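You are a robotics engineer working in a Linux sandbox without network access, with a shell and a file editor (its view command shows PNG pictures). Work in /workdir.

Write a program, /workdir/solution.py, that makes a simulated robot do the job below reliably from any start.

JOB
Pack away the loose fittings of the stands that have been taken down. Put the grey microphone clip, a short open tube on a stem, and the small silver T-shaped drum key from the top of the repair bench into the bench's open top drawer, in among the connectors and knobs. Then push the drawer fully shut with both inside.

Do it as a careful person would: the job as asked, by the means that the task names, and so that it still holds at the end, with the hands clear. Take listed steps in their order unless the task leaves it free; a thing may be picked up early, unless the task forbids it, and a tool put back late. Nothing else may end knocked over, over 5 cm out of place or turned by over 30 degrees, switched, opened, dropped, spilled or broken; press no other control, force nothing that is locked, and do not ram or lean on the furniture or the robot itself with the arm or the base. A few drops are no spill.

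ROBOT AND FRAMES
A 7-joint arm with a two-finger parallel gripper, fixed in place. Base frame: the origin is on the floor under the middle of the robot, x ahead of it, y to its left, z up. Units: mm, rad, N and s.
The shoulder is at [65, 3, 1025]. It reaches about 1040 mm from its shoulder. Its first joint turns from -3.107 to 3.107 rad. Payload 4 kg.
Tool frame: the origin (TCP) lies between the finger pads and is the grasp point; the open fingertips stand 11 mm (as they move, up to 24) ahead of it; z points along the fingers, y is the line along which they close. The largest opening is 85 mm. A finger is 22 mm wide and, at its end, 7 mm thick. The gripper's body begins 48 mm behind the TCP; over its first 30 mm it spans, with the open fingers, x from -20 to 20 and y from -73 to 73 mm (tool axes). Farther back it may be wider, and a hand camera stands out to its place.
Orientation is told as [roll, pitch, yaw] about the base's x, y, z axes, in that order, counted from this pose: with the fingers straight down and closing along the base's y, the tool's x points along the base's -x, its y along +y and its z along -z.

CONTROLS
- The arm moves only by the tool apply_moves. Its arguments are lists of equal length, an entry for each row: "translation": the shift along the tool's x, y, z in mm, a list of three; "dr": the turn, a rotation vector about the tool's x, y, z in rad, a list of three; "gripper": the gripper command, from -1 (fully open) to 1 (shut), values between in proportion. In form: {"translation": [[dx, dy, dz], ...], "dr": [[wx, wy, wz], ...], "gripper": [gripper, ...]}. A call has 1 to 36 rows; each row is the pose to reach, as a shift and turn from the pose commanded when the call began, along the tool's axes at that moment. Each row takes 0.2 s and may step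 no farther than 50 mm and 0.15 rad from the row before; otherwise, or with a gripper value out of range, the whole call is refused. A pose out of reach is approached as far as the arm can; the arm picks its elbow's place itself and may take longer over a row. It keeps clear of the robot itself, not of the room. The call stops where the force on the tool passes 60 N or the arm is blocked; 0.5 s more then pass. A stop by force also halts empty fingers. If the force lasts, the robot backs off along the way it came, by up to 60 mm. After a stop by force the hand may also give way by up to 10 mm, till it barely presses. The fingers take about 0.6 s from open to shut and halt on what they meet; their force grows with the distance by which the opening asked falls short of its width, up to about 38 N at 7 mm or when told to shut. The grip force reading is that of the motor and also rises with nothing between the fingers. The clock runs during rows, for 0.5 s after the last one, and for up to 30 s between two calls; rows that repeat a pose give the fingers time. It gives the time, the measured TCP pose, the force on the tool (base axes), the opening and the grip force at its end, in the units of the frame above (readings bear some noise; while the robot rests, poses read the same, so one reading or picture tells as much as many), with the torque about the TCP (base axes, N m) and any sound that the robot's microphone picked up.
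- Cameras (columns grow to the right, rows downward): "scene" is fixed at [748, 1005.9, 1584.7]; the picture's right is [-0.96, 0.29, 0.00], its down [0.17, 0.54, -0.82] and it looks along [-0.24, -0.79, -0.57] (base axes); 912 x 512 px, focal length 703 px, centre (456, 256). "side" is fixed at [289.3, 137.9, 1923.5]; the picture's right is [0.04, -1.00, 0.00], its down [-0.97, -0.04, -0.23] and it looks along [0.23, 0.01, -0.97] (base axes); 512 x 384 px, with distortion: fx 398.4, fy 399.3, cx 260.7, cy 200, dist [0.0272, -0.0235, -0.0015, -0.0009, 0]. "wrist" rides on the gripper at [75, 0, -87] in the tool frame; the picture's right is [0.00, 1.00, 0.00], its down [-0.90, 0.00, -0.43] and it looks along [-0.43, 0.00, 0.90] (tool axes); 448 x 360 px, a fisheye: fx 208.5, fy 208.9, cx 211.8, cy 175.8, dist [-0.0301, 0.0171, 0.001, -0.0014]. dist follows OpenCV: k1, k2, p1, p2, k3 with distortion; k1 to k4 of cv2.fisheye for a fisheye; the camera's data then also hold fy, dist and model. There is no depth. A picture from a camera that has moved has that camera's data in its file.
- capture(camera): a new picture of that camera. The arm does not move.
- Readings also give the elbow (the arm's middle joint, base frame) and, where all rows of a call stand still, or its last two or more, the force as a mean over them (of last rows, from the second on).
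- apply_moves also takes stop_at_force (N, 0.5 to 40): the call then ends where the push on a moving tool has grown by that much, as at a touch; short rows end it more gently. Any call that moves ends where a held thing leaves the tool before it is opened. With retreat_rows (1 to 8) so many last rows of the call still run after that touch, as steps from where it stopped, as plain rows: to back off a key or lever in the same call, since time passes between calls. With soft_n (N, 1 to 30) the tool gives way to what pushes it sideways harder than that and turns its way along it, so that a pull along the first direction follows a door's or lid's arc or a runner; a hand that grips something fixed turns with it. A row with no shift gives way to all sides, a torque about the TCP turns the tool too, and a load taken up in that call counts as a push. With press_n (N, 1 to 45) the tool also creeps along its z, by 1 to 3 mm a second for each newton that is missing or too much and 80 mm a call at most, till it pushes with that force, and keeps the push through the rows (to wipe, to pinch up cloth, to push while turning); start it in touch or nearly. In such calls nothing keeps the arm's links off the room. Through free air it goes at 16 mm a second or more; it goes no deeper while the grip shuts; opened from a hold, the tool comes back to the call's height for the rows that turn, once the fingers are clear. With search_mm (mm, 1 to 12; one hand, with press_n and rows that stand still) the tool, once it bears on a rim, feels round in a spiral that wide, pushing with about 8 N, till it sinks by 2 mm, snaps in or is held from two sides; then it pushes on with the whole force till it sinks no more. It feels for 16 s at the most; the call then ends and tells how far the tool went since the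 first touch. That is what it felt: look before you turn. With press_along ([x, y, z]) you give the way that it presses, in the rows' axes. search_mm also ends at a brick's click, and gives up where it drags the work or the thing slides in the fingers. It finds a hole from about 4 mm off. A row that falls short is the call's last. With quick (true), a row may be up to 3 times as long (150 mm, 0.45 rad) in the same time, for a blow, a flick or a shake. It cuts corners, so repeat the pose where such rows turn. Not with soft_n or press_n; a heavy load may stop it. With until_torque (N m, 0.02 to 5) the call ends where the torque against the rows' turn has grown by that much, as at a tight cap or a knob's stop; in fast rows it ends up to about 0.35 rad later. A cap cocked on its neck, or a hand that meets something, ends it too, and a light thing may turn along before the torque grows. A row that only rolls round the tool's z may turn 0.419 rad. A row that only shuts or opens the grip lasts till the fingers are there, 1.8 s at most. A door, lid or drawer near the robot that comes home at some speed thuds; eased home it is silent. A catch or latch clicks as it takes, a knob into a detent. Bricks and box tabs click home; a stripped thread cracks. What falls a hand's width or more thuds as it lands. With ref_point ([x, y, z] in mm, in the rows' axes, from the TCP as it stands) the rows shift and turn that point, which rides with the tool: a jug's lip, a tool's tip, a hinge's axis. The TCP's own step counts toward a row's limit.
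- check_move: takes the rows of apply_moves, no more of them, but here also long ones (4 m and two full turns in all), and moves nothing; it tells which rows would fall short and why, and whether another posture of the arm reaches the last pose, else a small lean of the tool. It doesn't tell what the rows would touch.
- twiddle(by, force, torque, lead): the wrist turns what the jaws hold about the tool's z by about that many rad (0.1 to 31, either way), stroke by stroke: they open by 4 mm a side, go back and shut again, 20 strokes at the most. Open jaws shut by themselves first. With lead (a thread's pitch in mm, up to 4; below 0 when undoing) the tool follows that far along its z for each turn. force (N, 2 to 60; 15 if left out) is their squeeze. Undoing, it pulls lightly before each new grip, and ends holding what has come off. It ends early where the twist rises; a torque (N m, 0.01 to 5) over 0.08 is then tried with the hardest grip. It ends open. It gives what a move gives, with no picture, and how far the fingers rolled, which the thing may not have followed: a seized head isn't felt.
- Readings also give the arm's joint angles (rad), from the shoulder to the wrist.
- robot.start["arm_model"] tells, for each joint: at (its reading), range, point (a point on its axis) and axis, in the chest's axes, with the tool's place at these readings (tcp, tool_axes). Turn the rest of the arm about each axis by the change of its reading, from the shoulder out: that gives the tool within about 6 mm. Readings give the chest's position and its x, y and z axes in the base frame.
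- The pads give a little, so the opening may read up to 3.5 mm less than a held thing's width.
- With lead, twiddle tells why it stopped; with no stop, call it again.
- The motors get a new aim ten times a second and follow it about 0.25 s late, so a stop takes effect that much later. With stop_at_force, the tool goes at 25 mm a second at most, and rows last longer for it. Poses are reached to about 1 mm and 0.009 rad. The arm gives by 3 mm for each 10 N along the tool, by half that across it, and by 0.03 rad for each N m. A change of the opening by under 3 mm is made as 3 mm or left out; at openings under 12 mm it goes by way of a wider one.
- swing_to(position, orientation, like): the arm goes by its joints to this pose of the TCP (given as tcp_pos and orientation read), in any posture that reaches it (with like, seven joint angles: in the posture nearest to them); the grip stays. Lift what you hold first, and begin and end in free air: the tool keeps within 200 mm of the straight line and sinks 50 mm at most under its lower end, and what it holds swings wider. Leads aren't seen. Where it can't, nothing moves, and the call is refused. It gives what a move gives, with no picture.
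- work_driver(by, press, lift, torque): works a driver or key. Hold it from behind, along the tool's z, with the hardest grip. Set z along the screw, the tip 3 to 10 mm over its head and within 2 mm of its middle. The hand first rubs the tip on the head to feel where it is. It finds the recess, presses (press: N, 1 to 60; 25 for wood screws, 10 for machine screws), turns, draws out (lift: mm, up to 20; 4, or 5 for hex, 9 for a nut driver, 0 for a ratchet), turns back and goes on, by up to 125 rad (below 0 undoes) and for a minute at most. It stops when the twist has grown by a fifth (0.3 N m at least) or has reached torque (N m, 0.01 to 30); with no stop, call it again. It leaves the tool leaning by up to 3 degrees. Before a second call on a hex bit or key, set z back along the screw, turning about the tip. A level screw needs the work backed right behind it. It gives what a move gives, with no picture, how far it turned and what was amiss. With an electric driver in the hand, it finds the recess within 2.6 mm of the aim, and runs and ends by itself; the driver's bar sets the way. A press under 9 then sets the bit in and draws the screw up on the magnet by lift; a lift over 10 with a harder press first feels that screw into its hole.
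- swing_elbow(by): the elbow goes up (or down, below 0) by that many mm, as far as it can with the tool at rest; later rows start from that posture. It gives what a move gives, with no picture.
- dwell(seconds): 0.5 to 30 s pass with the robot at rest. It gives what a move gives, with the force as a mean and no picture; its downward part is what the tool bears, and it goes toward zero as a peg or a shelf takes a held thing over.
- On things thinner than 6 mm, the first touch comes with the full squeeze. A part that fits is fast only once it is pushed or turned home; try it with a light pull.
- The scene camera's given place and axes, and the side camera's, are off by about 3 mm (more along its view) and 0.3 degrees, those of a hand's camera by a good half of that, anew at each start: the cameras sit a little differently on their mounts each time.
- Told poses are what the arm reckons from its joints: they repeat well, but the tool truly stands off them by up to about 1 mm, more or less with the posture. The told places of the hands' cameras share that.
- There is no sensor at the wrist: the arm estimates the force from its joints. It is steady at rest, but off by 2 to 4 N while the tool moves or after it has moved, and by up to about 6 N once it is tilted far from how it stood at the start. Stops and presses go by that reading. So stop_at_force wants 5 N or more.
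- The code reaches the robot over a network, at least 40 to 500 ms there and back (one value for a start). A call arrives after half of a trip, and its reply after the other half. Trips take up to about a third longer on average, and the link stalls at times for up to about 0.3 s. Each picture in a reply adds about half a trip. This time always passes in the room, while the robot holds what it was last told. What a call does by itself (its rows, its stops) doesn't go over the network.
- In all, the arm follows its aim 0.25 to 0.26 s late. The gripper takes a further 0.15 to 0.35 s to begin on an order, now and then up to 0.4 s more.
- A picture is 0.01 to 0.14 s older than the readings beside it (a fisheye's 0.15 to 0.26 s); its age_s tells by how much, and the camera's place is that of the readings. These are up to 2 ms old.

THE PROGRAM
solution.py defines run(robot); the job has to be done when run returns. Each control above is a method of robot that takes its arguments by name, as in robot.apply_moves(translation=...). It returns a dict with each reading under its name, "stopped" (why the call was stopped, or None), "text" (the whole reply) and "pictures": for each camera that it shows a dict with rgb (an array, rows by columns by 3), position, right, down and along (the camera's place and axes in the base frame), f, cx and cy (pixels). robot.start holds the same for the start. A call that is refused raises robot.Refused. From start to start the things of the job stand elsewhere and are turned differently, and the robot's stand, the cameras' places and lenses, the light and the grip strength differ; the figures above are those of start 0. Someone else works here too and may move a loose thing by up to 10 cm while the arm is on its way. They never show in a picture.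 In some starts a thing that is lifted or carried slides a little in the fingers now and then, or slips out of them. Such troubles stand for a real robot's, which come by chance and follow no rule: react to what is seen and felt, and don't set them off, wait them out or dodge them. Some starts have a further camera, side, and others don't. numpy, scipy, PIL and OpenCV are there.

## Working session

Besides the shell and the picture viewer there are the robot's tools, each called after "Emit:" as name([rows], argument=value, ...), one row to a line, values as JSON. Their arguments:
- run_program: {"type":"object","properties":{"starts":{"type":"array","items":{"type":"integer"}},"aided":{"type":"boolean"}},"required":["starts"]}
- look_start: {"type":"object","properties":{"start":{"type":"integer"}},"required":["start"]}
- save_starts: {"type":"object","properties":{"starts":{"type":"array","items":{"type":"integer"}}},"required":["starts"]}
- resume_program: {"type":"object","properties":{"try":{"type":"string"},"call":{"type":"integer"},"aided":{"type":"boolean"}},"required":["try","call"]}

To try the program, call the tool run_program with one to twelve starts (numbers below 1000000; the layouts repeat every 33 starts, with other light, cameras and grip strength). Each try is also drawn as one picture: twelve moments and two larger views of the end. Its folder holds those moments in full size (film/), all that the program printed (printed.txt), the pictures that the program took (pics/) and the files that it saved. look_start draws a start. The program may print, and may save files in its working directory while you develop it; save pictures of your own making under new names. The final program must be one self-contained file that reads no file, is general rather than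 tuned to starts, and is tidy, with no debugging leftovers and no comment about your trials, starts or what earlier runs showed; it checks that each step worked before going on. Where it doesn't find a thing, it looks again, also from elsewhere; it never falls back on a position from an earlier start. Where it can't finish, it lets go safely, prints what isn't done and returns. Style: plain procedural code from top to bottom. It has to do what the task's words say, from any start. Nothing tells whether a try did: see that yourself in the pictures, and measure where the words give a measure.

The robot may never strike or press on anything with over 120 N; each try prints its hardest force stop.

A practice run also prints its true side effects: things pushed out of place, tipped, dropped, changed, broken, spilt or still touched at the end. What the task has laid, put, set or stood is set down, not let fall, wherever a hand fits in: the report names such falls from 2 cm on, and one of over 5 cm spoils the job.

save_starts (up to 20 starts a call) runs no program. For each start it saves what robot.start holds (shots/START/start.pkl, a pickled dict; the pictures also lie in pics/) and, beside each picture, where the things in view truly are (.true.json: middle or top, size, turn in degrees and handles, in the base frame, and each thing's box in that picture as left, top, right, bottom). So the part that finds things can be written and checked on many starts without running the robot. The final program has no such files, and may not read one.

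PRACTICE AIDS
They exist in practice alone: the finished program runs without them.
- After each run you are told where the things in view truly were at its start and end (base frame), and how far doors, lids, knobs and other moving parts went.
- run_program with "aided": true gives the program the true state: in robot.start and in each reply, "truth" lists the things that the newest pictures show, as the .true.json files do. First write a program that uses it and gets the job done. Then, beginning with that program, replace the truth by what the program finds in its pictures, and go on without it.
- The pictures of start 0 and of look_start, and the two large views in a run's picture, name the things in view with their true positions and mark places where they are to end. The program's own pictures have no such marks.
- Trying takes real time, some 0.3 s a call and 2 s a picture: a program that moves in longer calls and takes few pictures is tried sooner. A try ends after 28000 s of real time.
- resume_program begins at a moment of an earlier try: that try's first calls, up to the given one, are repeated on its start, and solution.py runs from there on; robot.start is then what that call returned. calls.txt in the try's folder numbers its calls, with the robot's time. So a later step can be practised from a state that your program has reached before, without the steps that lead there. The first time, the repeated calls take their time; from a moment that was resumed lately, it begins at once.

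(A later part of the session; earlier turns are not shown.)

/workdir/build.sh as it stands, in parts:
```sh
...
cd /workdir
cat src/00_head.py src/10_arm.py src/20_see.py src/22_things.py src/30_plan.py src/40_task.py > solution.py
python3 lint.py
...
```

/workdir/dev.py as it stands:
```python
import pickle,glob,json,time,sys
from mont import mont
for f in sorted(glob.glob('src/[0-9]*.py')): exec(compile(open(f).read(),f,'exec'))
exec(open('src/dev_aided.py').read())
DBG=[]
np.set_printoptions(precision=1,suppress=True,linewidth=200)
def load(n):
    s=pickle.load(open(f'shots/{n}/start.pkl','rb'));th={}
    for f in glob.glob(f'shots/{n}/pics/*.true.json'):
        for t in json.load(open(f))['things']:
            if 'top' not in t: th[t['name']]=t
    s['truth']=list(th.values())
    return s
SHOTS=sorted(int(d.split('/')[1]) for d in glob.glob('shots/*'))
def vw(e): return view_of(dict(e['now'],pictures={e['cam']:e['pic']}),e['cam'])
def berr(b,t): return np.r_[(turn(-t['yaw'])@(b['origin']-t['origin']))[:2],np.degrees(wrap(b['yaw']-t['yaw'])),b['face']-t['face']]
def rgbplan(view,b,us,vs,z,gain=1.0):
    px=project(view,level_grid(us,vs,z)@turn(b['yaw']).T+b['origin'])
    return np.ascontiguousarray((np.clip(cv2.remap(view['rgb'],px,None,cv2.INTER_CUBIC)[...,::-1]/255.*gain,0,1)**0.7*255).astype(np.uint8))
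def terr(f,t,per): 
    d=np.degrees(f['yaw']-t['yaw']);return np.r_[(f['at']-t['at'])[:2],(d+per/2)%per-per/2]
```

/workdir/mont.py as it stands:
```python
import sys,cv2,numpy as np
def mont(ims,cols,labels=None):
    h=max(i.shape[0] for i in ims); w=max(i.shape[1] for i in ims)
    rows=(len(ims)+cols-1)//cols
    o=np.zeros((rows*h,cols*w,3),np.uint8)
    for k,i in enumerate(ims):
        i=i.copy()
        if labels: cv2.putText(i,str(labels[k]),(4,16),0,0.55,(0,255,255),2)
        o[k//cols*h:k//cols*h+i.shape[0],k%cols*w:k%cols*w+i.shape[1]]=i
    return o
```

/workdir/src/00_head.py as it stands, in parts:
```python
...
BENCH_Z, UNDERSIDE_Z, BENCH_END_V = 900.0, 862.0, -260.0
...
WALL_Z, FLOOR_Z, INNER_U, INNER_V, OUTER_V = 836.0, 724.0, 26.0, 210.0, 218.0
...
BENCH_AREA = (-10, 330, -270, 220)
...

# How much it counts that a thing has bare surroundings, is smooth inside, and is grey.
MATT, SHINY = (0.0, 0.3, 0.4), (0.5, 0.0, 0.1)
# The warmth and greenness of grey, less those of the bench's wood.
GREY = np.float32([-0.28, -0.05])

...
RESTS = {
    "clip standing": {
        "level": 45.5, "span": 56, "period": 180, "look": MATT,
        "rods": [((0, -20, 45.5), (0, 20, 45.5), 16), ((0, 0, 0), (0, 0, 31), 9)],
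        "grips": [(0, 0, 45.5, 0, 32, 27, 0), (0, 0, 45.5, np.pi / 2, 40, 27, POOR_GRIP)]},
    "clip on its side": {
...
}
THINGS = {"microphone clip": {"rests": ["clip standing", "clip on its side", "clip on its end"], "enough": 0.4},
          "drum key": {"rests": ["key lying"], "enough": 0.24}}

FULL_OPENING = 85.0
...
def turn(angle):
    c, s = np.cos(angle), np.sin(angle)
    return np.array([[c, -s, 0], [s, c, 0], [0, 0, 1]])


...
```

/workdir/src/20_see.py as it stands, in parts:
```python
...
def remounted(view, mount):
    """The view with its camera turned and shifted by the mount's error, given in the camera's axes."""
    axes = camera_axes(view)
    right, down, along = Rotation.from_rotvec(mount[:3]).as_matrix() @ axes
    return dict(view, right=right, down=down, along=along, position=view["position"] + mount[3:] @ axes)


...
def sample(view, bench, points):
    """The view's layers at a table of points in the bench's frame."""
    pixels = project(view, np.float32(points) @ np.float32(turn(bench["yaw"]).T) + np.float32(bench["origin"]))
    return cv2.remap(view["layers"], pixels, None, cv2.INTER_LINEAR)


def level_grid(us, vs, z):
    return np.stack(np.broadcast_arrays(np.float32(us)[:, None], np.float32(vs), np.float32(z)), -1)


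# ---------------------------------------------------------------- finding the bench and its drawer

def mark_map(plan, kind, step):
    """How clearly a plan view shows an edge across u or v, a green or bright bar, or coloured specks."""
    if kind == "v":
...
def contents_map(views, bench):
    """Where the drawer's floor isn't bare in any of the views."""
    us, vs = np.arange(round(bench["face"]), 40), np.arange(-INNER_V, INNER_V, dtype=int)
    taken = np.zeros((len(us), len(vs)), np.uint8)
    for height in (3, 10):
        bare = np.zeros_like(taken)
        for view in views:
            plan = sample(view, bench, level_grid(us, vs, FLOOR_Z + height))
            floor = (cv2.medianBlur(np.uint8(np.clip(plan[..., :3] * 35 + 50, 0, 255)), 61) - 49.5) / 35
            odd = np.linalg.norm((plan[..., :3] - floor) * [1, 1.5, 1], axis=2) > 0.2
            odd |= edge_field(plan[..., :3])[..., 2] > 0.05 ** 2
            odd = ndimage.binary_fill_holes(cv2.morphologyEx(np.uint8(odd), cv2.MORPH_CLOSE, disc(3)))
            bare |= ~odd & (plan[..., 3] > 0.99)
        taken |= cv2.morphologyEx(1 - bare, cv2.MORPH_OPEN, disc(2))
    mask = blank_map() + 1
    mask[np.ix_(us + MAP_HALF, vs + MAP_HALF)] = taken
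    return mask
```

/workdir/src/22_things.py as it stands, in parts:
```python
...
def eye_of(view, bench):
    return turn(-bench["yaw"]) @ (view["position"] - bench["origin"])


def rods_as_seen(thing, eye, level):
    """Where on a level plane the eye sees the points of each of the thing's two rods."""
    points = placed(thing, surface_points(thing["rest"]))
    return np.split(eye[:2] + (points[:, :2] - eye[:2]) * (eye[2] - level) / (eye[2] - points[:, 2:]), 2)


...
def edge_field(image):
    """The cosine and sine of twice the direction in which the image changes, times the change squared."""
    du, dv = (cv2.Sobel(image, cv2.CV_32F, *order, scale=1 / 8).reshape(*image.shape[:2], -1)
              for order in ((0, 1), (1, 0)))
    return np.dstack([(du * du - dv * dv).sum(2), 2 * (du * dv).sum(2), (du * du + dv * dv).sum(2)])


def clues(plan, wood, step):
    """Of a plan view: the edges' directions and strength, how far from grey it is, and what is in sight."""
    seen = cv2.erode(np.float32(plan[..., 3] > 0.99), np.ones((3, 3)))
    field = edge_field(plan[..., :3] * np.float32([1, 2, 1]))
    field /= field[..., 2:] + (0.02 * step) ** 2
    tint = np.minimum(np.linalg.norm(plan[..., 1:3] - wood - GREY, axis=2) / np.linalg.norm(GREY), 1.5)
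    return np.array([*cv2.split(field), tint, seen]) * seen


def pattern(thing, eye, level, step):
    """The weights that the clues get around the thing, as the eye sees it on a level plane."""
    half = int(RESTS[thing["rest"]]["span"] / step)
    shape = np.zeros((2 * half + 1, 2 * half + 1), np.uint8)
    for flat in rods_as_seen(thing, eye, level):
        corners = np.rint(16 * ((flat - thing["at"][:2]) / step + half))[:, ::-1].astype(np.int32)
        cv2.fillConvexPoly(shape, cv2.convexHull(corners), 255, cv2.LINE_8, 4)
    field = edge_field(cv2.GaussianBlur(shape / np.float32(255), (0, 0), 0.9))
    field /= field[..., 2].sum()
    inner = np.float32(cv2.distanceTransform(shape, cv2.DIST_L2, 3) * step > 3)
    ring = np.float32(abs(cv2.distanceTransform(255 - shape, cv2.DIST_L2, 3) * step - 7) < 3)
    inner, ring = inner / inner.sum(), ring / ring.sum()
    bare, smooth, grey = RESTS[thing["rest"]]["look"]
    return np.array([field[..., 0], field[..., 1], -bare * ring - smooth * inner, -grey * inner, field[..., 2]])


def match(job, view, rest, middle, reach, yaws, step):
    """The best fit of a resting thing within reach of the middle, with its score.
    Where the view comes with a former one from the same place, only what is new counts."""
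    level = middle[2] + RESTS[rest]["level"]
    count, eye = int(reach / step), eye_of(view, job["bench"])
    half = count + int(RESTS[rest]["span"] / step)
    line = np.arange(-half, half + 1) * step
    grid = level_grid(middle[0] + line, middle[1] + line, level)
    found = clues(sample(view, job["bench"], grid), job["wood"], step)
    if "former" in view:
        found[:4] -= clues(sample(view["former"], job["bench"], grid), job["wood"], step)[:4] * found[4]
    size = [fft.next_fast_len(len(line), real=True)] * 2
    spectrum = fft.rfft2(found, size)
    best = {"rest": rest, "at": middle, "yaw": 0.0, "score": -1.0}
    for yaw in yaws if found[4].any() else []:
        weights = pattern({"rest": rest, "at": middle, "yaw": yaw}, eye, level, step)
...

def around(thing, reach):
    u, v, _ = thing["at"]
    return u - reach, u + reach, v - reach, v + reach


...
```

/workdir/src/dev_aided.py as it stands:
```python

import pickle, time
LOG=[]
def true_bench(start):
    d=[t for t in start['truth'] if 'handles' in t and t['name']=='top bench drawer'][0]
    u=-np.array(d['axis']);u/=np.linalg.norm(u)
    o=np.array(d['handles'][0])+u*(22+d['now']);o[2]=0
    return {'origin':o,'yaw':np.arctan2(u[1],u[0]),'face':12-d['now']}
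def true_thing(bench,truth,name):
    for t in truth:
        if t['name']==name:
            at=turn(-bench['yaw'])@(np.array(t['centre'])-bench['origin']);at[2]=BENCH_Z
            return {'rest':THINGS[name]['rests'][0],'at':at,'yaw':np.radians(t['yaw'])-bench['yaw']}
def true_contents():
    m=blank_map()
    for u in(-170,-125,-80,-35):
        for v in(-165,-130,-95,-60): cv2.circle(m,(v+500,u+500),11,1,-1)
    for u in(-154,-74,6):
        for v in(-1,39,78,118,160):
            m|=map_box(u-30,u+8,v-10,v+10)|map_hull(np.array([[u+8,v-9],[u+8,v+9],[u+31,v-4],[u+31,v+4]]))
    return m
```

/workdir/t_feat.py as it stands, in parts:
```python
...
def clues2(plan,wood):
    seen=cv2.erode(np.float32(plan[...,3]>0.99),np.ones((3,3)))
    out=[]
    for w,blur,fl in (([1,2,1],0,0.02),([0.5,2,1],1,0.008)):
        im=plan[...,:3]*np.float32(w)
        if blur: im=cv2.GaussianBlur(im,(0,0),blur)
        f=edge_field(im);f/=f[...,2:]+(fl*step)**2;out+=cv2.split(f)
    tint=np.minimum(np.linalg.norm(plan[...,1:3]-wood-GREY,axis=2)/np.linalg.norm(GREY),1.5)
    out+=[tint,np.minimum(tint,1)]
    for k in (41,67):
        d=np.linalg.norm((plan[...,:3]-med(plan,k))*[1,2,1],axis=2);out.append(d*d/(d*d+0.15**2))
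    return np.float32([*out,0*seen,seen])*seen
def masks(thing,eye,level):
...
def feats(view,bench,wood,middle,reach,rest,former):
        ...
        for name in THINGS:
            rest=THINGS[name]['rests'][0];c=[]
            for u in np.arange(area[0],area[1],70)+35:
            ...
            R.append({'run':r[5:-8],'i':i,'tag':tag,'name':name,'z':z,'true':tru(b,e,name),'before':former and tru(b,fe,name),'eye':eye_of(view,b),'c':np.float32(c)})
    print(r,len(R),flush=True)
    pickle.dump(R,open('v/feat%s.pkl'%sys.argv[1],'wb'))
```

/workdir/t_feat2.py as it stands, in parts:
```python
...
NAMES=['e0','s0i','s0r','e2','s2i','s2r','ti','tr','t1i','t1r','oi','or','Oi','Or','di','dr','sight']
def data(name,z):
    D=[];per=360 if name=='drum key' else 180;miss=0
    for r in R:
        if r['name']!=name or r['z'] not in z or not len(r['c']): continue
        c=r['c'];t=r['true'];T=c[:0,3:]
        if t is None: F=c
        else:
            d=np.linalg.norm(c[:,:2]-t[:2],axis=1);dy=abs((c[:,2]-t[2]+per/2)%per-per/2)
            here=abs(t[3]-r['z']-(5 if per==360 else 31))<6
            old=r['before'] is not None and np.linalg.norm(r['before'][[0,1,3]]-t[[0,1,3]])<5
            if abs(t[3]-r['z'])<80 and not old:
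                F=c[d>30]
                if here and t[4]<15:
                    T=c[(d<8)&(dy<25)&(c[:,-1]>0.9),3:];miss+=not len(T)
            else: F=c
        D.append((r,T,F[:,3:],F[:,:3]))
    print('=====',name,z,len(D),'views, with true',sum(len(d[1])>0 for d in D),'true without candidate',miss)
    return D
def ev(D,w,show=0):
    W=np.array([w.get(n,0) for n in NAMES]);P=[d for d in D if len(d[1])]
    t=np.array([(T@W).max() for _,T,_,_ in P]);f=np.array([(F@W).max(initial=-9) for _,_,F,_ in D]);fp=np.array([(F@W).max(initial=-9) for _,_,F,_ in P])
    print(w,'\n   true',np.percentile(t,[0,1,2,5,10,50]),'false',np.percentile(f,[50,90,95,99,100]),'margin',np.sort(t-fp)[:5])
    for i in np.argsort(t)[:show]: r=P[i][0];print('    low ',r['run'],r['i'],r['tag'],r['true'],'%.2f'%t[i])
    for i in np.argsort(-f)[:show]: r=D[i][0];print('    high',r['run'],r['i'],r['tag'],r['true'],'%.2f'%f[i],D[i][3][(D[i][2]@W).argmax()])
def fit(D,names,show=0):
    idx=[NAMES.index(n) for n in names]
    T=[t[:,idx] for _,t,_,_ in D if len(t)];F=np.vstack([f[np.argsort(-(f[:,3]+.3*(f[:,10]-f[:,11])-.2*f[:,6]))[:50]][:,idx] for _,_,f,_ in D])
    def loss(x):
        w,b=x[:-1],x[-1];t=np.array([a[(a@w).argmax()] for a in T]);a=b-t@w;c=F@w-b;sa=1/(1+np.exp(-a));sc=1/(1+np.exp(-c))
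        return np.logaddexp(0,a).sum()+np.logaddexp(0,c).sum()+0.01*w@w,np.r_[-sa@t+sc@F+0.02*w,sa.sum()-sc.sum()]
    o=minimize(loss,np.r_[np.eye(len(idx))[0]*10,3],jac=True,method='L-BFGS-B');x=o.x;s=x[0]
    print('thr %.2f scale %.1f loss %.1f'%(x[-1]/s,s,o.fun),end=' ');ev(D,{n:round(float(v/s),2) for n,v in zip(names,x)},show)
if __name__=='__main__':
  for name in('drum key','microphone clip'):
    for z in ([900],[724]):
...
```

```bash
cd /workdir && cat > t_feat3.py <<'E'
from t_feat2 import *
def fit2(DD,names,show=0,lam=0.03):
    idx=[NAMES.index(n) for n in names];T=[];F=[]
    for k,D in enumerate(DD):
        ext=lambda a:np.c_[a[:,idx],-np.tile(np.eye(2)[k],(len(a),1))]
        T+=[ext(t) for _,t,_,_ in D if len(t)];F+=[ext(f) for _,_,f,_ in D]
    F=np.vstack(F)
    def loss(x):
        t=np.array([a[(a@x).argmax()] for a in T]);a=-t@x;c=F@x;sa=1/(1+np.exp(-a));sc=1/(1+np.exp(-c));w=np.r_[x[:-2],0,0]
        return np.logaddexp(0,a).sum()+np.logaddexp(0,c).sum()+lam*w@w,-sa@t+sc@F+2*lam*w
    o=minimize(loss,np.r_[np.eye(len(idx))[0]*10,3,3],jac=True,method='L-BFGS-B');x=o.x;s=x[0]
    print('thr',x[-2:]/s,'scale %.1f loss %.1f'%(s,o.fun))
    for D in DD: ev(D,{n:round(float(v/s),2) for n,v in zip(names,x)},show)
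if __name__=='__main__':
  for name in('drum key','microphone clip'):
    DD=[data(name,[z]) for z in (900,724)]
    fit2(DD,['e2','s2i','s2r','ti','tr','oi','or'],3)
    fit2(DD,['e2','e0','s2i','s2r','ti','tr','oi','or'])
    fit2(DD,['e2','s2i','ti','tr','oi','or'])
    fit2(DD,['e2','ti','tr','oi','or'])
E
timeout 570 python3 -u t_feat3.py
```

```text
===== drum key [900] 300 views, with true 260 true without candidate 36
===== drum key [724] 158 views, with true 78 true without candidate 0
thr [1.39 0.89] scale 25.0 loss 87.6
{'e2': 1.0, 's2i': 0.45, 's2r': 0.17, 'ti': -0.25, 'tr': 0.22, 'oi': 0.5, 'or': -0.73} 
   true [1.34 1.35 1.38 1.44 1.48 1.66] false [1.16 1.21 1.24 1.26 1.35] margin [0.18 0.18 0.19 0.19 0.21]
    low  009_start7271 5 standoff drum key [ 24.  48.  23. 905.   0.] 1.34
    low  018_start3330 12 take_aim [  37.  -62. -173.  905.    0.] 1.34
    low  019_start3331 11 find_on_bench [277. -26.  66. 905.   7.] 1.35
    high 019_start3305 6 take_aim [ 201.  -16. -159.  905.    0.] 1.35 [200.5  63.    0. ]
    high 011_start3318 5 take_aim [199. -33.   8. 905.   0.] 1.30 [129.5  82.  270. ]
    high 011_start3319 5 take_aim [ 194.  -47. -144.  905.    0.] 1.26 [ 123.5 -269.5    0. ]
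{'e2': 1.0, 's2i': 0.45, 's2r': 0.17, 'ti': -0.25, 'tr': 0.22, 'oi': 0.5, 'or': -0.73} 
   true [0.67 0.78 0.84 0.89 0.93 1.12] false [0.51 0.73 0.77 0.85 0.86] margin [0.28 0.33 0.34 0.44 0.44]
    low  018_start3331 16 drawer_views [-81. -40. 164. 729.   7.] 0.67
    low  016_start3321 17 drawer_views [-88. -45.  88. 729.   7.] 0.81
    low  018_start3355 18 drawer_views [-119.  -28.    0.  729.    7.] 0.86
    high 016_start3313 9 drawer_views [ 25. -66. 127. 905.   0.] 0.86 [-92.  81.  90.]
    high 016_start3322 11 drawer_views [ 40.  23. 109. 905.   0.] 0.86 [-98. -23.   0.]
    high 016_start3322 12 drawer_views [ 40.  23. 109. 905.   0.] 0.83 [-98.  -18.5 180. ]
thr [2.06 1.34] scale 17.6 loss 80.5
{'e2': 1.0, 'e0': 0.61, 's2i': 0.71, 's2r': 0.18, 'ti': -0.37, 'tr': 0.39, 'oi': 0.63, 'or': -1.02} 
   true [1.96 1.98 2.04 2.11 2.21 2.47] false [1.72 1.79 1.83 1.88 2.03] margin [0.23 0.25 0.25 0.26 0.29]
{'e2': 1.0, 'e0': 0.61, 's2i': 0.71, 's2r': 0.18, 'ti': -0.37, 'tr': 0.39, 'oi': 0.63, 'or': -1.02} 
   true [1.03 1.18 1.26 1.34 1.39 1.7 ] false [0.74 1.09 1.15 1.25 1.34] margin [0.47 0.49 0.55 0.69 0.71]
thr [1.32 0.91] scale 25.1 loss 89.1
{'e2': 1.0, 's2i': 0.45, 'ti': -0.26, 'tr': 0.23, 'oi': 0.52, 'or': -0.67} 
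   true [1.25 1.27 1.3  1.36 1.41 1.59] false [1.09 1.14 1.16 1.19 1.27] margin [0.17 0.17 0.19 0.19 0.19]
{'e2': 1.0, 's2i': 0.45, 'ti': -0.26, 'tr': 0.23, 'oi': 0.52, 'or': -0.67} 
   true [0.68 0.77 0.84 0.9  0.93 1.13] false [0.51 0.74 0.78 0.85 0.88] margin [0.29 0.33 0.34 0.44 0.46]
thr [1.16 0.92] scale 24.1 loss 118.2
{'e2': 1.0, 'ti': -0.25, 'tr': 0.29, 'oi': 0.78, 'or': -0.78} 
   true [1.05 1.1  1.12 1.19 1.25 1.44] false [0.91 0.96 0.98 1.05 1.13] margin [0.16 0.16 0.19 0.2  0.2 ]
{'e2': 1.0, 'ti': -0.25, 'tr': 0.29, 'oi': 0.78, 'or': -0.78} 
   true [0.66 0.79 0.84 0.85 0.89 1.11] false [0.57 0.8  0.83 0.89 0.92] margin [0.26 0.34 0.37 0.38 0.39]
===== microphone clip [900] 300 views, with true 161 true without candidate 7
===== microphone clip [724] 158 views, with true 70 true without candidate 1
thr [1.49 0.92] scale 15.8 loss 60.8
{'e2': 1.0, 's2i': 0.29, 's2r': -0.19, 'ti': -1.36, 'tr': 0.3, 'oi': 0.6, 'or': 0.43} 
   true [1.3  1.35 1.49 1.59 1.63 1.81] false [1.07 1.16 1.21 1.29 1.51] margin [0.16 0.34 0.44 0.45 0.46]
    low  008_start2669 2 standoff microphone clip [  35.59 -133.64  -88.    931.      0.  ] 1.30
    low  011_start3302 5 take_aim [  31. -239.   78.  931.    0.] 1.30
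    low  016_start3324 5 take_aim [  33.01 -107.27  -86.5   931.      0.  ] 1.39
    high 008_start6606 9 standoff drum key [-119.   58.   30.  755.    0.] 1.51 [312.5 -56.5   0. ]
    high 016_start3324 12 take_aim [-115.5    64.03 -180.5   755.      0.  ] 1.31 [314. -80.   0.]
    high 008_start3303 9 standoff drum key [-117.  100. -180.  755.    0.] 1.30 [311. -80.   0.]
{'e2': 1.0, 's2i': 0.29, 's2r': -0.19, 'ti': -1.36, 'tr': 0.3, 'oi': 0.6, 'or': 0.43} 
   true [0.85 0.89 0.9  0.93 0.98 1.34] false [0.47 0.64 0.69 0.79 0.83] margin [0.26 0.34 0.4  0.41 0.42]
    low  016_start3320 12 drawer_views [-144. -107.   91.  755.    0.] 0.85
    low  019_start3331 10 drawer_views [-102.  -30.  180.  755.    0.] 0.90
    low  016_start3319 8 drawer_views [-145. -107.   90.  755.    0.] 0.91
    high 016_start3314 17 drawer_views [-116.   64.  180.  755.    0.] 0.83 [-168.5 -172.   105. ]
    high 018_start3332 8 drawer_views [-100. -112. -180.  755.    0.] 0.81 [-96.5 -71.  165. ]
    high 019_start3308 9 drawer_views [-105.  -96.  166.  744.   72.] 0.78 [-118.  -68.  120.]
thr [2.96 1.83] scale 8.2 loss 54.2
{'e2': 1.0, 'e0': 1.31, 's2i': 0.58, 's2r': -0.42, 'ti': -2.45, 'tr': 0.62, 'oi': 1.08, 'or': 0.74} 
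   true [2.55 2.74 2.88 3.13 3.22 3.61] false [2.12 2.28 2.4  2.59 2.99] margin [0.23 0.63 0.82 0.88 0.9 ]
{'e2': 1.0, 'e0': 1.31, 's2i': 0.58, 's2r': -0.42, 'ti': -2.45, 'tr': 0.62, 'oi': 1.08, 'or': 0.74} 
   true [1.75 1.77 1.81 1.9  2.06 2.74] false [0.94 1.26 1.36 1.57 1.63] margin [0.59 0.76 0.89 0.89 0.91]
thr [1.62 0.94] scale 15.6 loss 61.3
{'e2': 1.0, 's2i': 0.3, 'ti': -1.42, 'tr': 0.29, 'oi': 0.64, 'or': 0.36} 
   true [1.43 1.5  1.61 1.71 1.75 1.94] false [1.2  1.28 1.32 1.41 1.65] margin [0.2  0.37 0.46 0.47 0.47]
{'e2': 1.0, 's2i': 0.3, 'ti': -1.42, 'tr': 0.29, 'oi': 0.64, 'or': 0.36} 
   true [0.88 0.91 0.93 0.96 1.01 1.37] false [0.48 0.67 0.71 0.81 0.86] margin [0.22 0.35 0.4  0.42 0.44]
thr [1.48 0.92] scale 15.9 loss 63.7
{'e2': 1.0, 'ti': -1.27, 'tr': 0.27, 'oi': 0.72, 'or': 0.37} 
   true [1.26 1.33 1.44 1.54 1.59 1.79] false [1.06 1.13 1.19 1.3  1.52] margin [0.14 0.4  0.47 0.48 0.48]
{'e2': 1.0, 'ti': -1.27, 'tr': 0.27, 'oi': 0.72, 'or': 0.37} 
   true [0.84 0.88 0.9  0.96 0.98 1.34] false [0.46 0.64 0.68 0.77 0.87] margin [0.26 0.35 0.37 0.41 0.44]
```

```bash
cd /workdir && mkdir -p v/old && cp src/*.py v/old/ && python3 - <<'E'
import re
def sub(f,a,b):
    s=open(f).read();assert s.count(a)==1,(f,a,s.count(a));open(f,'w').write(s.replace(a,b))
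sub('src/00_head.py','''# How much it counts that a thing has bare surroundings, is smooth inside, and is grey.
MATT, SHINY = (0.0, 0.3, 0.4), (0.5, 0.0, 0.1)
''','''# Beside a thing's outline, what edges, colour and standing out count within it and around it;
# and the score that is needed on the bench, and for what is new in the drawer.
MATT = {"within": (0.3, -1.4, 0.65), "around": (0.0, 0.3, 0.35), "needed": (1.5, 0.92)}
SHINY = {"within": (0.45, -0.25, 0.5), "around": (0.0, 0.23, -0.67), "needed": (1.22, 0.85)}
''')
sub('src/00_head.py','''THINGS = {"microphone clip": {"rests": ["clip standing", "clip on its side", "clip on its end"], "enough": 0.4},
          "drum key": {"rests": ["key lying"], "enough": 0.24}}
''','''THINGS = {"microphone clip": ["clip standing", "clip on its side", "clip on its end"], "drum key": ["key lying"]}
''')
sub('src/20_see.py','''            floor = (cv2.medianBlur(np.uint8(np.clip(plan[..., :3] * 35 + 50, 0, 255)), 61) - 49.5) / 35
            odd = np.linalg.norm((plan[..., :3] - floor) * [1, 1.5, 1], axis=2) > 0.2
''','''            odd = np.linalg.norm(off_ground(plan, 1) * [1, 1.5, 1], axis=2) > 0.2
''')
sub('src/20_see.py','''

# ---------------------------------------------------------------- finding the bench and its drawer
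''','''

def off_ground(plan, step):
    """How a plan view's light and colour differ from what prevails nearby."""
    levels = np.uint8(np.clip(plan[..., :3] * 35 + 50, 0, 255))
    return plan[..., :3] - (np.float32(cv2.medianBlur(levels, int(61 / step) | 1)) - 49.5) / 35


# ---------------------------------------------------------------- finding the bench and its drawer
''')
s=open('src/22_things.py').read()
a=s.index('def clues(');b=s.index('def around(')
s=s[:a]+'''def clues(plan, wood, step):
    """Of a plan view: the edges' directions and strength, how far from grey it is, how much it stands out,
    and what is in sight."""
    seen = cv2.erode(np.float32(plan[..., 3] > 0.99), np.ones((3, 3)))
    field = edge_field(cv2.GaussianBlur(plan[..., :3] * np.float32([0.5, 2, 1]), (0, 0), 1))
    field /= field[..., 2:] + (0.008 * step) ** 2
    tint = np.minimum(np.linalg.norm(plan[..., 1:3] - wood - GREY, axis=2) / np.linalg.norm(GREY), 1.5)
    odd = off_ground(plan, step) ** 2 @ np.float32([1, 4, 1])
    return np.array([*cv2.split(field), tint, odd / (odd + 0.15 ** 2), seen]) * seen


def pattern(thing, eye, level, step):
    """The weights that the clues get around the thing, as the eye sees it on a level plane."""
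    half = int(RESTS[thing["rest"]]["span"] / step)
    shape = np.zeros((2 * half + 1, 2 * half + 1), np.uint8)
    for flat in rods_as_seen(thing, eye, level):
        corners = np.rint(16 * ((flat - thing["at"][:2]) / step + half))[:, ::-1].astype(np.int32)
        cv2.fillConvexPoly(shape, cv2.convexHull(corners), 255, cv2.LINE_8, 4)
    field = edge_field(cv2.GaussianBlur(shape / np.float32(255), (0, 0), 0.9))
    field /= field[..., 2].sum()
    inner = np.float32(cv2.distanceTransform(shape, cv2.DIST_L2, 3) * step > 3)
    ring = np.float32(abs(cv2.distanceTransform(255 - shape, cv2.DIST_L2, 3) * step - 7) < 3)
    inner, ring, looks = inner / inner.sum(), ring / ring.sum(), RESTS[thing["rest"]]["looks"]
    areas = [within * inner + outside * ring for within, outside in zip(looks["within"], looks["around"])]
    return np.array([field[..., 0], field[..., 1], *areas, field[..., 2]])


def match(job, view, rest, middle, reach, yaws, step):
    """The best fit of a resting thing within reach of the middle, with its score above what is needed.
    Where the view comes with a former one from the same place, only what is new counts."""
    level = middle[2] + RESTS[rest]["level"]
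    count, eye = int(reach / step), eye_of(view, job["bench"])
    half = count + int(RESTS[rest]["span"] / step)
    line = np.arange(-half, half + 1) * step
    grid = level_grid(middle[0] + line, middle[1] + line, level)
    found = clues(sample(view, job["bench"], grid), job["wood"], step)
    if "former" in view:
        found[:-1] -= clues(sample(view["former"], job["bench"], grid), job["wood"], step)[:-1] * found[-1]
    size = [fft.next_fast_len(len(line), real=True)] * 2
    spectrum = fft.rfft2(found, size)
    best = {"rest": rest, "at": middle, "yaw": 0.0, "score": -np.inf}
    for yaw in yaws if found[-1].any() else []:
        weights = pattern({"rest": rest, "at": middle, "yaw": yaw}, eye, level, step)
        paired = spectrum * fft.rfft2(weights, size).conj()
        total, in_sight = fft.irfft2([paired[:-1].sum(0), paired[-1]], size)[:, :2 * count + 1, :2 * count + 1]
        scores = total / np.maximum(in_sight, 0.8) - RESTS[rest]["looks"]["needed"]["former" in view]
        row, column = np.unravel_index(scores.argmax(), scores.shape)
        if scores[row, column] > best["score"]:
            best = {"rest": rest, "at": middle + np.array([row - count, column - count, 0]) * step, "yaw": yaw,
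                    "score": scores[row, column]}
    return best


def best_of(fits):
    return max(filter(None, fits), key=itemgetter("score"), default=None)


def search(job, view, name, area, z, leniency=0.0):
    """The best fit of the named thing, resting at the height z in the area (u0, u1, v0, v1), or None."""
    tiles = product(np.arange(area[0], area[1], 70) + 35, np.arange(area[2], area[3], 70) + 35, [z])
    thing = best_of(match(job, view, rest, np.array(tile), 36, np.radians(np.arange(0, RESTS[rest]["period"], 15)), 1.5)
                    for tile, rest in product(tiles, THINGS[name]))
    score = thing["score"]
    if score < -leniency:
        return None
    for reach, spread, step in ((6, 15, 1.0), (2, 3, 0.5)):
        yaws = thing["yaw"] + np.radians(np.linspace(-spread, spread, 7))
        thing = match(job, view, thing["rest"], thing["at"], reach, yaws, step)
    return dict(thing, score=score)


'''+s[b:]
open('src/22_things.py','w').write(s)
s=open('src/00_head.py').read().replace('"look": ','"looks": ');open('src/00_head.py','w').write(s)
E
sed -i "s/THINGS\[name\]\['rests'\]\[0\]/THINGS[name][0]/" src/dev_*.py
cat > t_cmp.py <<'E'
import sys
old=sys.argv[1]=='old'
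exec(open('dev.py').read())
if old:
    for f in sorted(glob.glob('v/old/[0-9]*.py')): exec(compile(open(f).read(),f,'exec'))
cv2.setNumThreads(1)
def tru(b,e,name):
    for t in e['truth'] or []:
        if t['name']==name:
            p=turn(-b['yaw'])@(np.array(t['centre'])-b['origin']);return np.r_[p[:2],t['yaw']-np.degrees(b['yaw']),p[2],t.get('tilt',0)]
R=[]
for r in sorted(glob.glob('runs/01[1-9]*/log.pkl')):
    L=pickle.load(open(r,'rb'))
    if not L or 'mount' not in L[-1]: continue
    job={'bench':L[-1]['bench'],'wood':L[-1]['wood']};b=job['bench'];n=0
    for i,e in enumerate(L):
        if not e['tag'].endswith('take_aim'): continue
        name='drum key' if sum('seen_in_drawer' in x['tag'] for x in L[:i]) else 'microphone clip'
        t=tru(b,e,name)
        if t is None or t[3]<890: continue
        view=remounted(vw(e),e['mount']);t0=time.time()
        f=search(job,view,name,around({'at':np.r_[t[:2]+[2.3,-1.6],0]},35),BENCH_Z,*([] if old else [1.0]))
        per=180 if 'clip' in name else 360
        R.append((r[5:-8],i,name,t,f and f['rest'],f and f['score'],f and np.r_[f['at'][:2]-t[:2],(np.degrees(f['yaw'])-t[2]+per/2)%per-per/2],time.time()-t0))
pickle.dump(R,open('v/cmp_%s.pkl'%sys.argv[1],'wb'))
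for name in THINGS:
    Q=[x for x in R if x[2]==name];E=np.array([x[6] for x in Q if x[4]])
    print(name,len(Q),len(E),'rms',np.sqrt((E**2).mean(0)).round(2).tolist(),'max',abs(E).max(0),'score',np.sort([x[5] for x in Q if x[4]])[:6].round(2).tolist(),set(x[4] for x in Q),'%.2fs'%np.mean([x[7] for x in Q]))
    for x in Q:
        if not x[4] or np.hypot(*x[6][:2])>2.5 or abs(x[6][2])>4.5: print('   ',x[:7])
E
(OMP_NUM_THREADS=1 timeout 570 python3 -u t_cmp.py old > a.txt 2>&1 &  OMP_NUM_THREADS=1 timeout 570 python3 -u t_cmp.py new > b.txt 2>&1; wait); cat a.txt b.txt | sed 's/np.float32//; s/array//g' | cut -c1-220
```

```text
microphone clip 51 50 rms [0.86, 1.15, 0.92] max [2.2 2.6 2. ] score [0.5299999713897705, 0.5299999713897705, 0.5400000214576721, 0.5600000023841858, 0.5600000023841858, 0.5600000023841858] {None, 'clip standing'} 0.28s
    ('016_start3322', 8, 'microphone clip', ([159., -54., 172., 915.,  83.]), None, None, None)
    ('018_start3388', 5, 'microphone clip', ([ 178.,  -23., -177.,  931.,    0.]), 'clip standing', (0.6343745), ([ 0.3, -2.6, -1. ]))
    ('018_start3388', 7, 'microphone clip', ([162., -43., 166., 931.,   0.]), 'clip standing', (0.56241477), ([ 1.3, -2.6, -0. ]))
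    ('019_start3388', 5, 'microphone clip', ([266., -18., 160., 931.,   0.]), 'clip standing', (0.6426556), ([ 0.3, -2.6,  1. ]))
    ('019_start3388', 7, 'microphone clip', ([220., -59., 145., 931.,   0.]), 'clip standing', (0.58586955), ([ 1.3, -2.6,  0. ]))
drum key 37 36 rms [1.12, 1.27, 1.19] max [2.3 2.6 3. ] score [0.25, 0.28999999165534973, 0.3199999928474426, 0.33000001311302185, 0.33000001311302185, 0.3400000035762787] {'key lying', None} 0.07s
    ('016_start3325', 12, 'drum key', ([ 50.,   0., 121., 905.,   0.]), None, None, None)
    ('018_start3327', 12, 'drum key', ([189., -39., 113., 905.,   0.]), 'key lying', (0.53063005), ([ 0.8, -2.6,  0. ]))
    ('018_start3328', 18, 'drum key', ([  60.,   67., -128.,  905.,    7.]), 'key lying', (0.42304713), ([1.3, 2.4, 0. ]))
    ('018_start3355', 14, 'drum key', ([ 40.,  25., 109., 905.,   0.]), 'key lying', (0.3153661), ([ 2.3, -2.1,  0. ]))
    ('019_start3388', 14, 'drum key', ([ 40.,  27., 109., 905.,   0.]), 'key lying', (0.36542004), ([ 1.8, -2.6, -1. ]))
microphone clip 51 51 rms [2.08, 1.2, 1.22] max [13.2  2.6  3. ] score [-0.07000000029802322, 0.0, 0.07000000029802322, 0.18000000715255737, 0.1899999976158142, 0.20000000298023224] {'clip standing', 'clip on its side'} 
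    ('011_start3313', 5, 'microphone clip', ([ 122., -188.,  -24.,  931.,    0.]), 'clip standing', (0.30220723), ([-1.2,  2.4,  1. ]))
    ('016_start3322', 8, 'microphone clip', ([159., -54., 172., 915.,  83.]), 'clip on its side', (-0.069122314), ([-13.2,   2.4,   1. ]))
    ('018_start3388', 5, 'microphone clip', ([ 178.,  -23., -177.,  931.,    0.]), 'clip standing', (0.5257571), ([-0.2, -2.6, -1. ]))
    ('019_start3388', 5, 'microphone clip', ([266., -18., 160., 931.,   0.]), 'clip standing', (0.5076573), ([ 0.3, -2.6,  1. ]))
drum key 37 37 rms [1.2, 1.28, 1.14] max [2.3 2.6 3. ] score [0.03999999910593033, 0.07000000029802322, 0.10000000149011612, 0.11999999731779099, 0.12999999523162842, 0.15000000596046448] {'key lying'} 0.11s
    ('016_start3320', 16, 'drum key', ([ 60.,  83.,  46., 905.,   0.]), 'key lying', (0.20631695), ([-2.2, -1.6, -1. ]))
    ('018_start3327', 16, 'drum key', ([190., -42., 115., 905.,   7.]), 'key lying', (0.3195442), ([ 1.8, -2.1,  0. ]))
    ('018_start3328', 18, 'drum key', ([  60.,   67., -128.,  905.,    7.]), 'key lying', (0.33530676), ([ 1.8,  2.4, -1. ]))
    ('018_start3355', 14, 'drum key', ([ 40.,  25., 109., 905.,   0.]), 'key lying', (0.120432615), ([ 2.3, -2.6,  0. ]))
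    ('019_start3388', 14, 'drum key', ([ 40.,  27., 109., 905.,   0.]), 'key lying', (0.21397877), ([ 1.3, -2.6, -1. ]))
```

```bash
cd /workdir && cat > t_cmp2.py <<'E'
import sys
exec(open('dev.py').read())
cv2.setNumThreads(1)
def tru(b,e,name):
    for t in e['truth'] or []:
        if t['name']==name:
            p=turn(-b['yaw'])@(np.array(t['centre'])-b['origin']);return np.r_[p[:2],t['yaw']-np.degrees(b['yaw']),p[2],t.get('tilt',0)]
R=[]
for r in sorted(glob.glob('runs/01[0-9]*/log.pkl'))[int(sys.argv[1])::2]:
    L=pickle.load(open(r,'rb'))
    if not L or 'mount' not in L[-1]: continue
    job={'bench':L[-1]['bench'],'wood':L[-1]['wood']};b=job['bench'];D=[]
    for i,e in enumerate(L):
        tag=e['tag'].split('/')[-1];view=remounted(vw(e),L[-1]['mount']);before={}
        if tag=='drawer_views':
            prev=[(v,ee) for v,ee in D if np.linalg.norm(np.array(v['position'])-view['position'])<10];D.append((view,e))
            if not prev: continue
            view=dict(view,former=prev[-1][0]);area=(b['face']+INNER_U,60,-INNER_V,INNER_V);z=FLOOR_Z;before={n:tru(b,prev[-1][1],n) for n in THINGS}
        elif tag=='find_on_bench': area=BENCH_AREA;z=BENCH_Z
        else: continue
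        for name in THINGS:
            t0=time.time();f=search(job,view,name,area,z,9)
            R.append(dict(run=r[5:-8],i=i,name=name,z=z,t=tru(b,e,name),now={n:tru(b,e,n) for n in THINGS},before=before,f=f,dt=time.time()-t0))
    pickle.dump(R,open('v/cmp2_%s.pkl'%sys.argv[1],'wb'))
E
cat > t_cmp3.py <<'E'
import pickle,numpy as np,collections
np.set_printoptions(precision=2,suppress=True,linewidth=220)
R=pickle.load(open('v/cmp2_0.pkl','rb'))+pickle.load(open('v/cmp2_1.pkl','rb'))
for name in('microphone clip','drum key'):
  for z in(900,724):
    T=[];F=[];G=collections.defaultdict(list);Q=[r for r in R if r['name']==name and r['z']==z]
    for r in Q:
        t=r['t'];f=r['f'];there=t is not None and abs(t[3]-z)<60
        if z==724:
            o=[n for n in r['now'] if n!=name][0];a,b=r['now'][o],r['before'][o]
            if a is not None and a[3]<800 and (b is None or b[3]>800): continue
            if there and r['before'][name] is not None and r['before'][name][3]<800: there=False
        ok=there and np.linalg.norm(f['at'][:2]-t[:2])<(20 if t[4]>30 else 8)
        if there and not ok: print('  MISS',r['run'],r['i'],t,f)
        if ok and name[0]=='m' and (t[4]>30)!=(f['rest']!='clip standing') or ok and t[4]>30: print('  REST',r['run'],r['i'],t,f['rest'],f['score'])
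        (T if ok else F).append((round(float(f['score']),2),r['run'],r['i'],f['rest'][5:],f['at'][:2]))
        if ok: G[r['run']].append(f['score'])
    T.sort(key=lambda x:x[0]);F.sort(key=lambda x:-x[0])
    print('==',name,z,len(T),len(F),'%.1fs'%np.mean([r['dt'] for r in Q]),'best per run',np.sort([max(g) for g in G.values()])[:6]);print('  true',[x[:3] for x in T[:6]]);print('  false',F[:4])
E
(OMP_NUM_THREADS=1 timeout 1500 python3 -u t_cmp2.py 0 > a.txt 2>&1 &  OMP_NUM_THREADS=1 timeout 1500 python3 -u t_cmp2.py 1 > b.txt 2>&1; wait); cat a.txt b.txt; python3 t_cmp3.py | sed 's/np.float..//g; s/array//g' | cut -c1-330
```

```text
Still running in the background as job /tmp/bash_jobs.1000/061bed3556ce (pid 6451).
```

```bash
cat /tmp/bash_jobs.1000/061bed3556ce/stdout /tmp/bash_jobs.1000/061bed3556ce/stderr; cd /workdir; cat src/dev_drop.py | head -50; ls runs/012* runs/013* | head -30
```

```text
  REST 016_start3322 7 [159. -54. 172. 915.  83.] clip on its side 0.33083355
== microphone clip 900 56 66 4.3s best per run [0.23 0.26 0.26 0.28 0.3  0.34]
  true [(0.23, '011_start3318', 4), (0.26, '016_start3313', 4), (0.26, '011_start3313', 4), (0.28, '011_start3312', 4), (0.3, '018_start3330', 4), (0.33, '016_start3322', 7)]
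  false [(-0.11, '011_start3319', 14, 'on its end', ([ 59.5, 148. ])), (-0.11, '016_start3319', 11, 'on its end', ([ 59., 150.])), (-0.12, '011_start3307', 11, 'on its end', ([ 61.5, 152. ])), (-0.15, '011_start3312', 9, 'on its end', ([ 60.5, 148. ]))]
  MISS 016_start3319 8 [-145. -107.   90.  755.    0.] {'rest': 'clip on its side', 'at': ([-146.5, -128. ,  724. ]), 'yaw': (1.6755160819145563), 'score': (0.20004028)}
  MISS 016_start3323 8 [-147. -108. -106.  755.    0.] {'rest': 'clip on its side', 'at': ([-149., -130.,  724.]), 'yaw': (1.4311699866353502), 'score': (0.10043198)}
  REST 018_start3353 10 [-115.  148.  166.  755.    0.] clip on its end 0.46322256
  MISS 018_start3353 12 [-115.  148.  166.  755.    0.] {'rest': 'clip on its end', 'at': ([-115. ,  169.5,  724. ]), 'yaw': (1.1868238913561442), 'score': (0.59844464)}
  REST 019_start3308 8 [-105.  -96.  166.  744.   72.] clip on its end 0.040617585
  REST 019_start3308 9 [-105.  -96.  166.  744.   72.] clip on its end 0.18709022
  REST 019_start3308 10 [-105.  -96.  166.  744.   72.] clip on its end 0.26726884
  MISS 019_start3331 10 [-102.  -30.  180.  755.    0.] {'rest': 'clip on its end', 'at': ([-102.5,  -39.5,  724. ]), 'yaw': (1.710422666954443), 'score': (0.059491575)}
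  MISS 019_start3388 10 [-114.  146.  180.  755.    0.] {'rest': 'clip on its end', 'at': ([-112.5,  159. ,  724. ]), 'yaw': (1.361356816555577), 'score': (0.36121792)}
  REST 019_start3388 11 [-114.  146.  180.  755.    0.] clip on its end 0.030475259
  MISS 019_start3388 12 [-114.  146.  180.  755.    0.] {'rest': 'clip on its end', 'at': ([-112.5,  172.5,  724. ]), 'yaw': (1.3962634015954636), 'score': (0.7075675)}
  MISS 016_start3320 12 [-144. -107.   91.  755.    0.] {'rest': 'clip on its side', 'at': ([-147., -127.,  724.]), 'yaw': (1.6755160819145563), 'score': (0.13295943)}
  REST 016_start3322 11 [-102.  -43.   89.  739.   83.] clip on its side 0.7207727
  REST 016_start3322 12 [-102.  -43.   89.  739.   83.] clip on its side 0.7238359
  REST 016_start3322 13 [-102.  -43.   89.  739.   83.] clip on its side 0.26069194
  MISS 018_start3328 8 [ -57. -111.  -45.  755.    0.] {'rest': 'clip on its side', 'at': ([ -49.5, -132.5,  724. ]), 'yaw': (5.6374134839416845), 'score': (0.09355718)}
== microphone clip 724 69 11 3.4s best per run [0.03 0.27 0.36 0.39 0.39 0.41]
  true [(0.03, '019_start3388', 11), (0.04, '019_start3308', 8), (0.07, '018_start3326', 9), (0.15, '018_start3330', 8), (0.17, '018_start3329', 8), (0.19, '019_start3308', 9)]
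  false [(0.71, '019_start3388', 12, 'on its end', ([-112.5,  172.5])), (0.6, '018_start3353', 12, 'on its end', ([-115. ,  169.5])), (0.36, '019_start3388', 10, 'on its end', ([-112.5,  159. ])), (0.2, '016_start3319', 8, 'on its side', ([-146.5, -128. ]))]
  MISS 011_start3313 12 [ 25. -66. 127. 905.   0.] {'rest': 'key lying', 'at': ([142.,  76., 900.]), 'yaw': (3.1066860685499065), 'score': (-0.183393)}
  MISS 011_start3313 14 [ 25. -66. 127. 905.   0.] {'rest': 'key lying', 'at': ([177.5, 216. , 900. ]), 'yaw': (3.141592653589793), 'score': (-0.14068711)}
== drum key 900 116 6 1.2s best per run [0.18 0.23 0.24 0.24 0.29 0.31]
  true [(0.04, '019_start3331', 11), (0.08, '019_start3331', 4), (0.12, '019_start3331', 12), (0.14, '011_start3317', 9), (0.14, '019_start3331', 14), (0.16, '011_start3312', 9)]
  false [(-0.13, '019_start3308', 18, 'ying', ([175., 213.])), (-0.14, '019_start3308', 15, 'ying', ([139. ,  63.5])), (-0.14, '011_start3313', 14, 'ying', ([177.5, 216. ])), (-0.15, '019_start3308', 17, 'ying', ([ -6.5, -68. ]))]
== drum key 724 78 3 1.0s best per run [0.14 0.19 0.23 0.25 0.26 0.29]
  true [(-0.18, '018_start3331', 16), (-0.05, '016_start3321', 17), (0.01, '018_start3330', 19), (0.02, '018_start3355', 18), (0.05, '016_start3314', 17), (0.06, '019_start3388', 17)]
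  false [(-0.42, '019_start3331', 17, 'ying', ([  55.5, -211. ])), (-0.47, '019_start3331', 16, 'ying', ([  69., -155.])), (-0.51, '019_start3331', 15, 'ying', ([  61. , -104.5]))]

def run(robot):
    out=open('out.txt','w')
    def pr(*a): print(*a,file=out,flush=True)
    job={"robot":robot,"now":robot.start,"arm":arm_measures(robot.start),"opening":85.0,"mount":np.zeros(6),"packed":{}}
    job['bench']=b=true_bench(robot.start)
    known={};LOG=[]
    def truth(name):
        r=robot.capture(camera='wrist')
        for t in r['truth']: known[t['name']]=t
        LOG.append({'tag':name,'cam':'wrist','pic':r['pictures']['wrist'],'truth':r['truth'],'now':{a:c for a,c in job['now'].items() if a not in('pictures','truth','arm_model')},'bench':b})
        return true_thing(b,list(known.values()),name)
    def state(name):
        x=truth(name);t=known[name];return '%s dz%.0f z%.0f t%d'%(np.round(x['at'][:2]),t['centre'][2]-job['now']['tcp_pos'][2],t['centre'][2],t['tilt'])
    swing(job,overview_pose(job))
    name='drum key' if truth('drum key')['at'][0]<150 else 'microphone clip'
    for k in range(22):
        key=truth(name)
        for _ in range(2):
            o=grasp_options(job,key,[])[0]
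            job['opening']=70
            travel(job,shifted(pose_on(job,key,o['local']),back=50)) if k==0 or abs(pose_on(job,key,o['local'])[3]-hand_pose(job)[3])>3 else move(job,shifted(pose_on(job,key,o['local']),back=50))
            k2=truth(name)
            if np.linalg.norm(k2['at']-key['at'])<3: break
            key=k2
        g=pose_on(job,key,o['local']);job['opening']=o['width']+20
        move(job,shifted(g,back=4),step=12);move(job,g,step=2,stop_at_force=9);set_opening(job,0)
        line=[name,'w%d lean%d'%(o['width'],np.degrees(g[4]))];t0=job['now']['t']
        g2=pose_on(job,dict(key,at=np.array([-115.,-35,900])),o['local'])
        ok=move(job,shifted(g,z=25),shifted(g2,z=25),shifted(g2,z=-70))
        ok=ok and move(job,shifted(g2,z=-60),step=1) and job['now']['width']>5
        ok=ok and move(job,shifted(g2,z=25),shifted(g,z=25)) and job['now']['width']>5
        line.append(state(name))
        if not ok or known[name]['centre'][2]<910:
            pr('LOST after %.1f'%(job['now']['t']-t0),np.round(hand_pose(job)[:3]),*line,job['now']['text'].split('\n')[-3:])
            if known[name]['centre'][2]<800 or known[name]['tilt']>20: break
        elif move(job,shifted(g,z=12),step=5,stop_at_force=7): move(job,shifted(g,z=-2),step=2,stop_at_force=6)
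        set_opening(job,o['width']+15);move(job,shifted(hand_pose(job),z=45))
        pr('t%.0f'%job['now']['t'],*line)
    job['opening']=85;rise(job);LOG[:]=[]
    swing(job,overview_pose(job));job['now']=robot.dwell(seconds=.5);pr(state(name))
    for heading,leans in ((90,(5,15,25,35)),(0,(30,20,40)),(-90,(0,-10,-20,-30))):
        travel(job,aimed_at(job,[-120,-10,FLOOR_Z+10],heading,leans));job['now']=robot.dwell(seconds=.5);truth(name)
    rise(job);pickle.dump(LOG,open('log.pkl','wb'))
runs/012_start3305:
calls.txt
film
film.png
out.txt
pics
printed.txt
solution.py

runs/012_start3313:
calls.txt
film
film.png
out.txt
pics
printed.txt
solution.py

runs/012_start3317:
calls.txt
film
film.png
out.txt
pics
printed.txt
solution.py

runs/012_start3318:
calls.txt
film
```

```bash
cd /workdir && python3 - <<'E'
s=open('t_feat.py').read()
s=s.replace("exec(open('dev.py').read())","exec(open('dev.py').read())\nname='microphone clip'")
s=s.replace("for k in (41,67):","for k in (41,):").replace("out.append(d*d/(d*d+0.15**2))\n","out+=[d*d/(d*d+0.15**2),0*d]\n")
s=s.replace("f['Oi']","f['oi']").replace("f['Or']","f['or']")
a=s.index("        for name in THINGS:");b=s.index("    print(r,len(R)")
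s=s[:a]+'''        t=tru(b,e,name);c=[]
        if tag in('find_bench','survey2'): continue
        near=t is not None and abs(t[3]-z)<60
        if former and not(near and (tru(b,fe,name) is None or tru(b,fe,name)[3]>800)): continue
        for k,rest in enumerate(THINGS[name]):
            tiles=[np.array([u,v,z]) for u in np.arange(area[0],area[1],70)+35 for v in np.arange(area[2],area[3],70)+35] if tag in('find_on_bench','drawer_views') else []
            if near: tiles+=[np.r_[t[:2]+[1.1,-0.7],z]]
            for m in tiles: c+=[np.r_[x,k] for x in feats(view,b,wood,m,36,rest,former)]
            if near: c+=[np.r_[x,k] for x in feats(view,b,wood,tiles[-1],18 if t[4]>30 else 6,rest,former)]
        R.append({'run':r[5:-8],'i':i,'tag':tag,'name':name,'z':z,'true':t,'c':np.float32(c)})
'''+s[b:]
s=s.replace("'v/feat%s.pkl'","'v/featc%s.pkl'")
open('t_featc.py','w').write(s)
E
(OMP_NUM_THREADS=1 timeout 2400 python3 -u t_featc.py 0 > a.txt 2>&1 &  OMP_NUM_THREADS=1 timeout 2400 python3 -u t_featc.py 1 > b.txt 2>&1; wait); tail -n2 a.txt b.txt
```

```text
Still running in the background as job /tmp/bash_jobs.1000/0f836f7446af (pid 6618).
```

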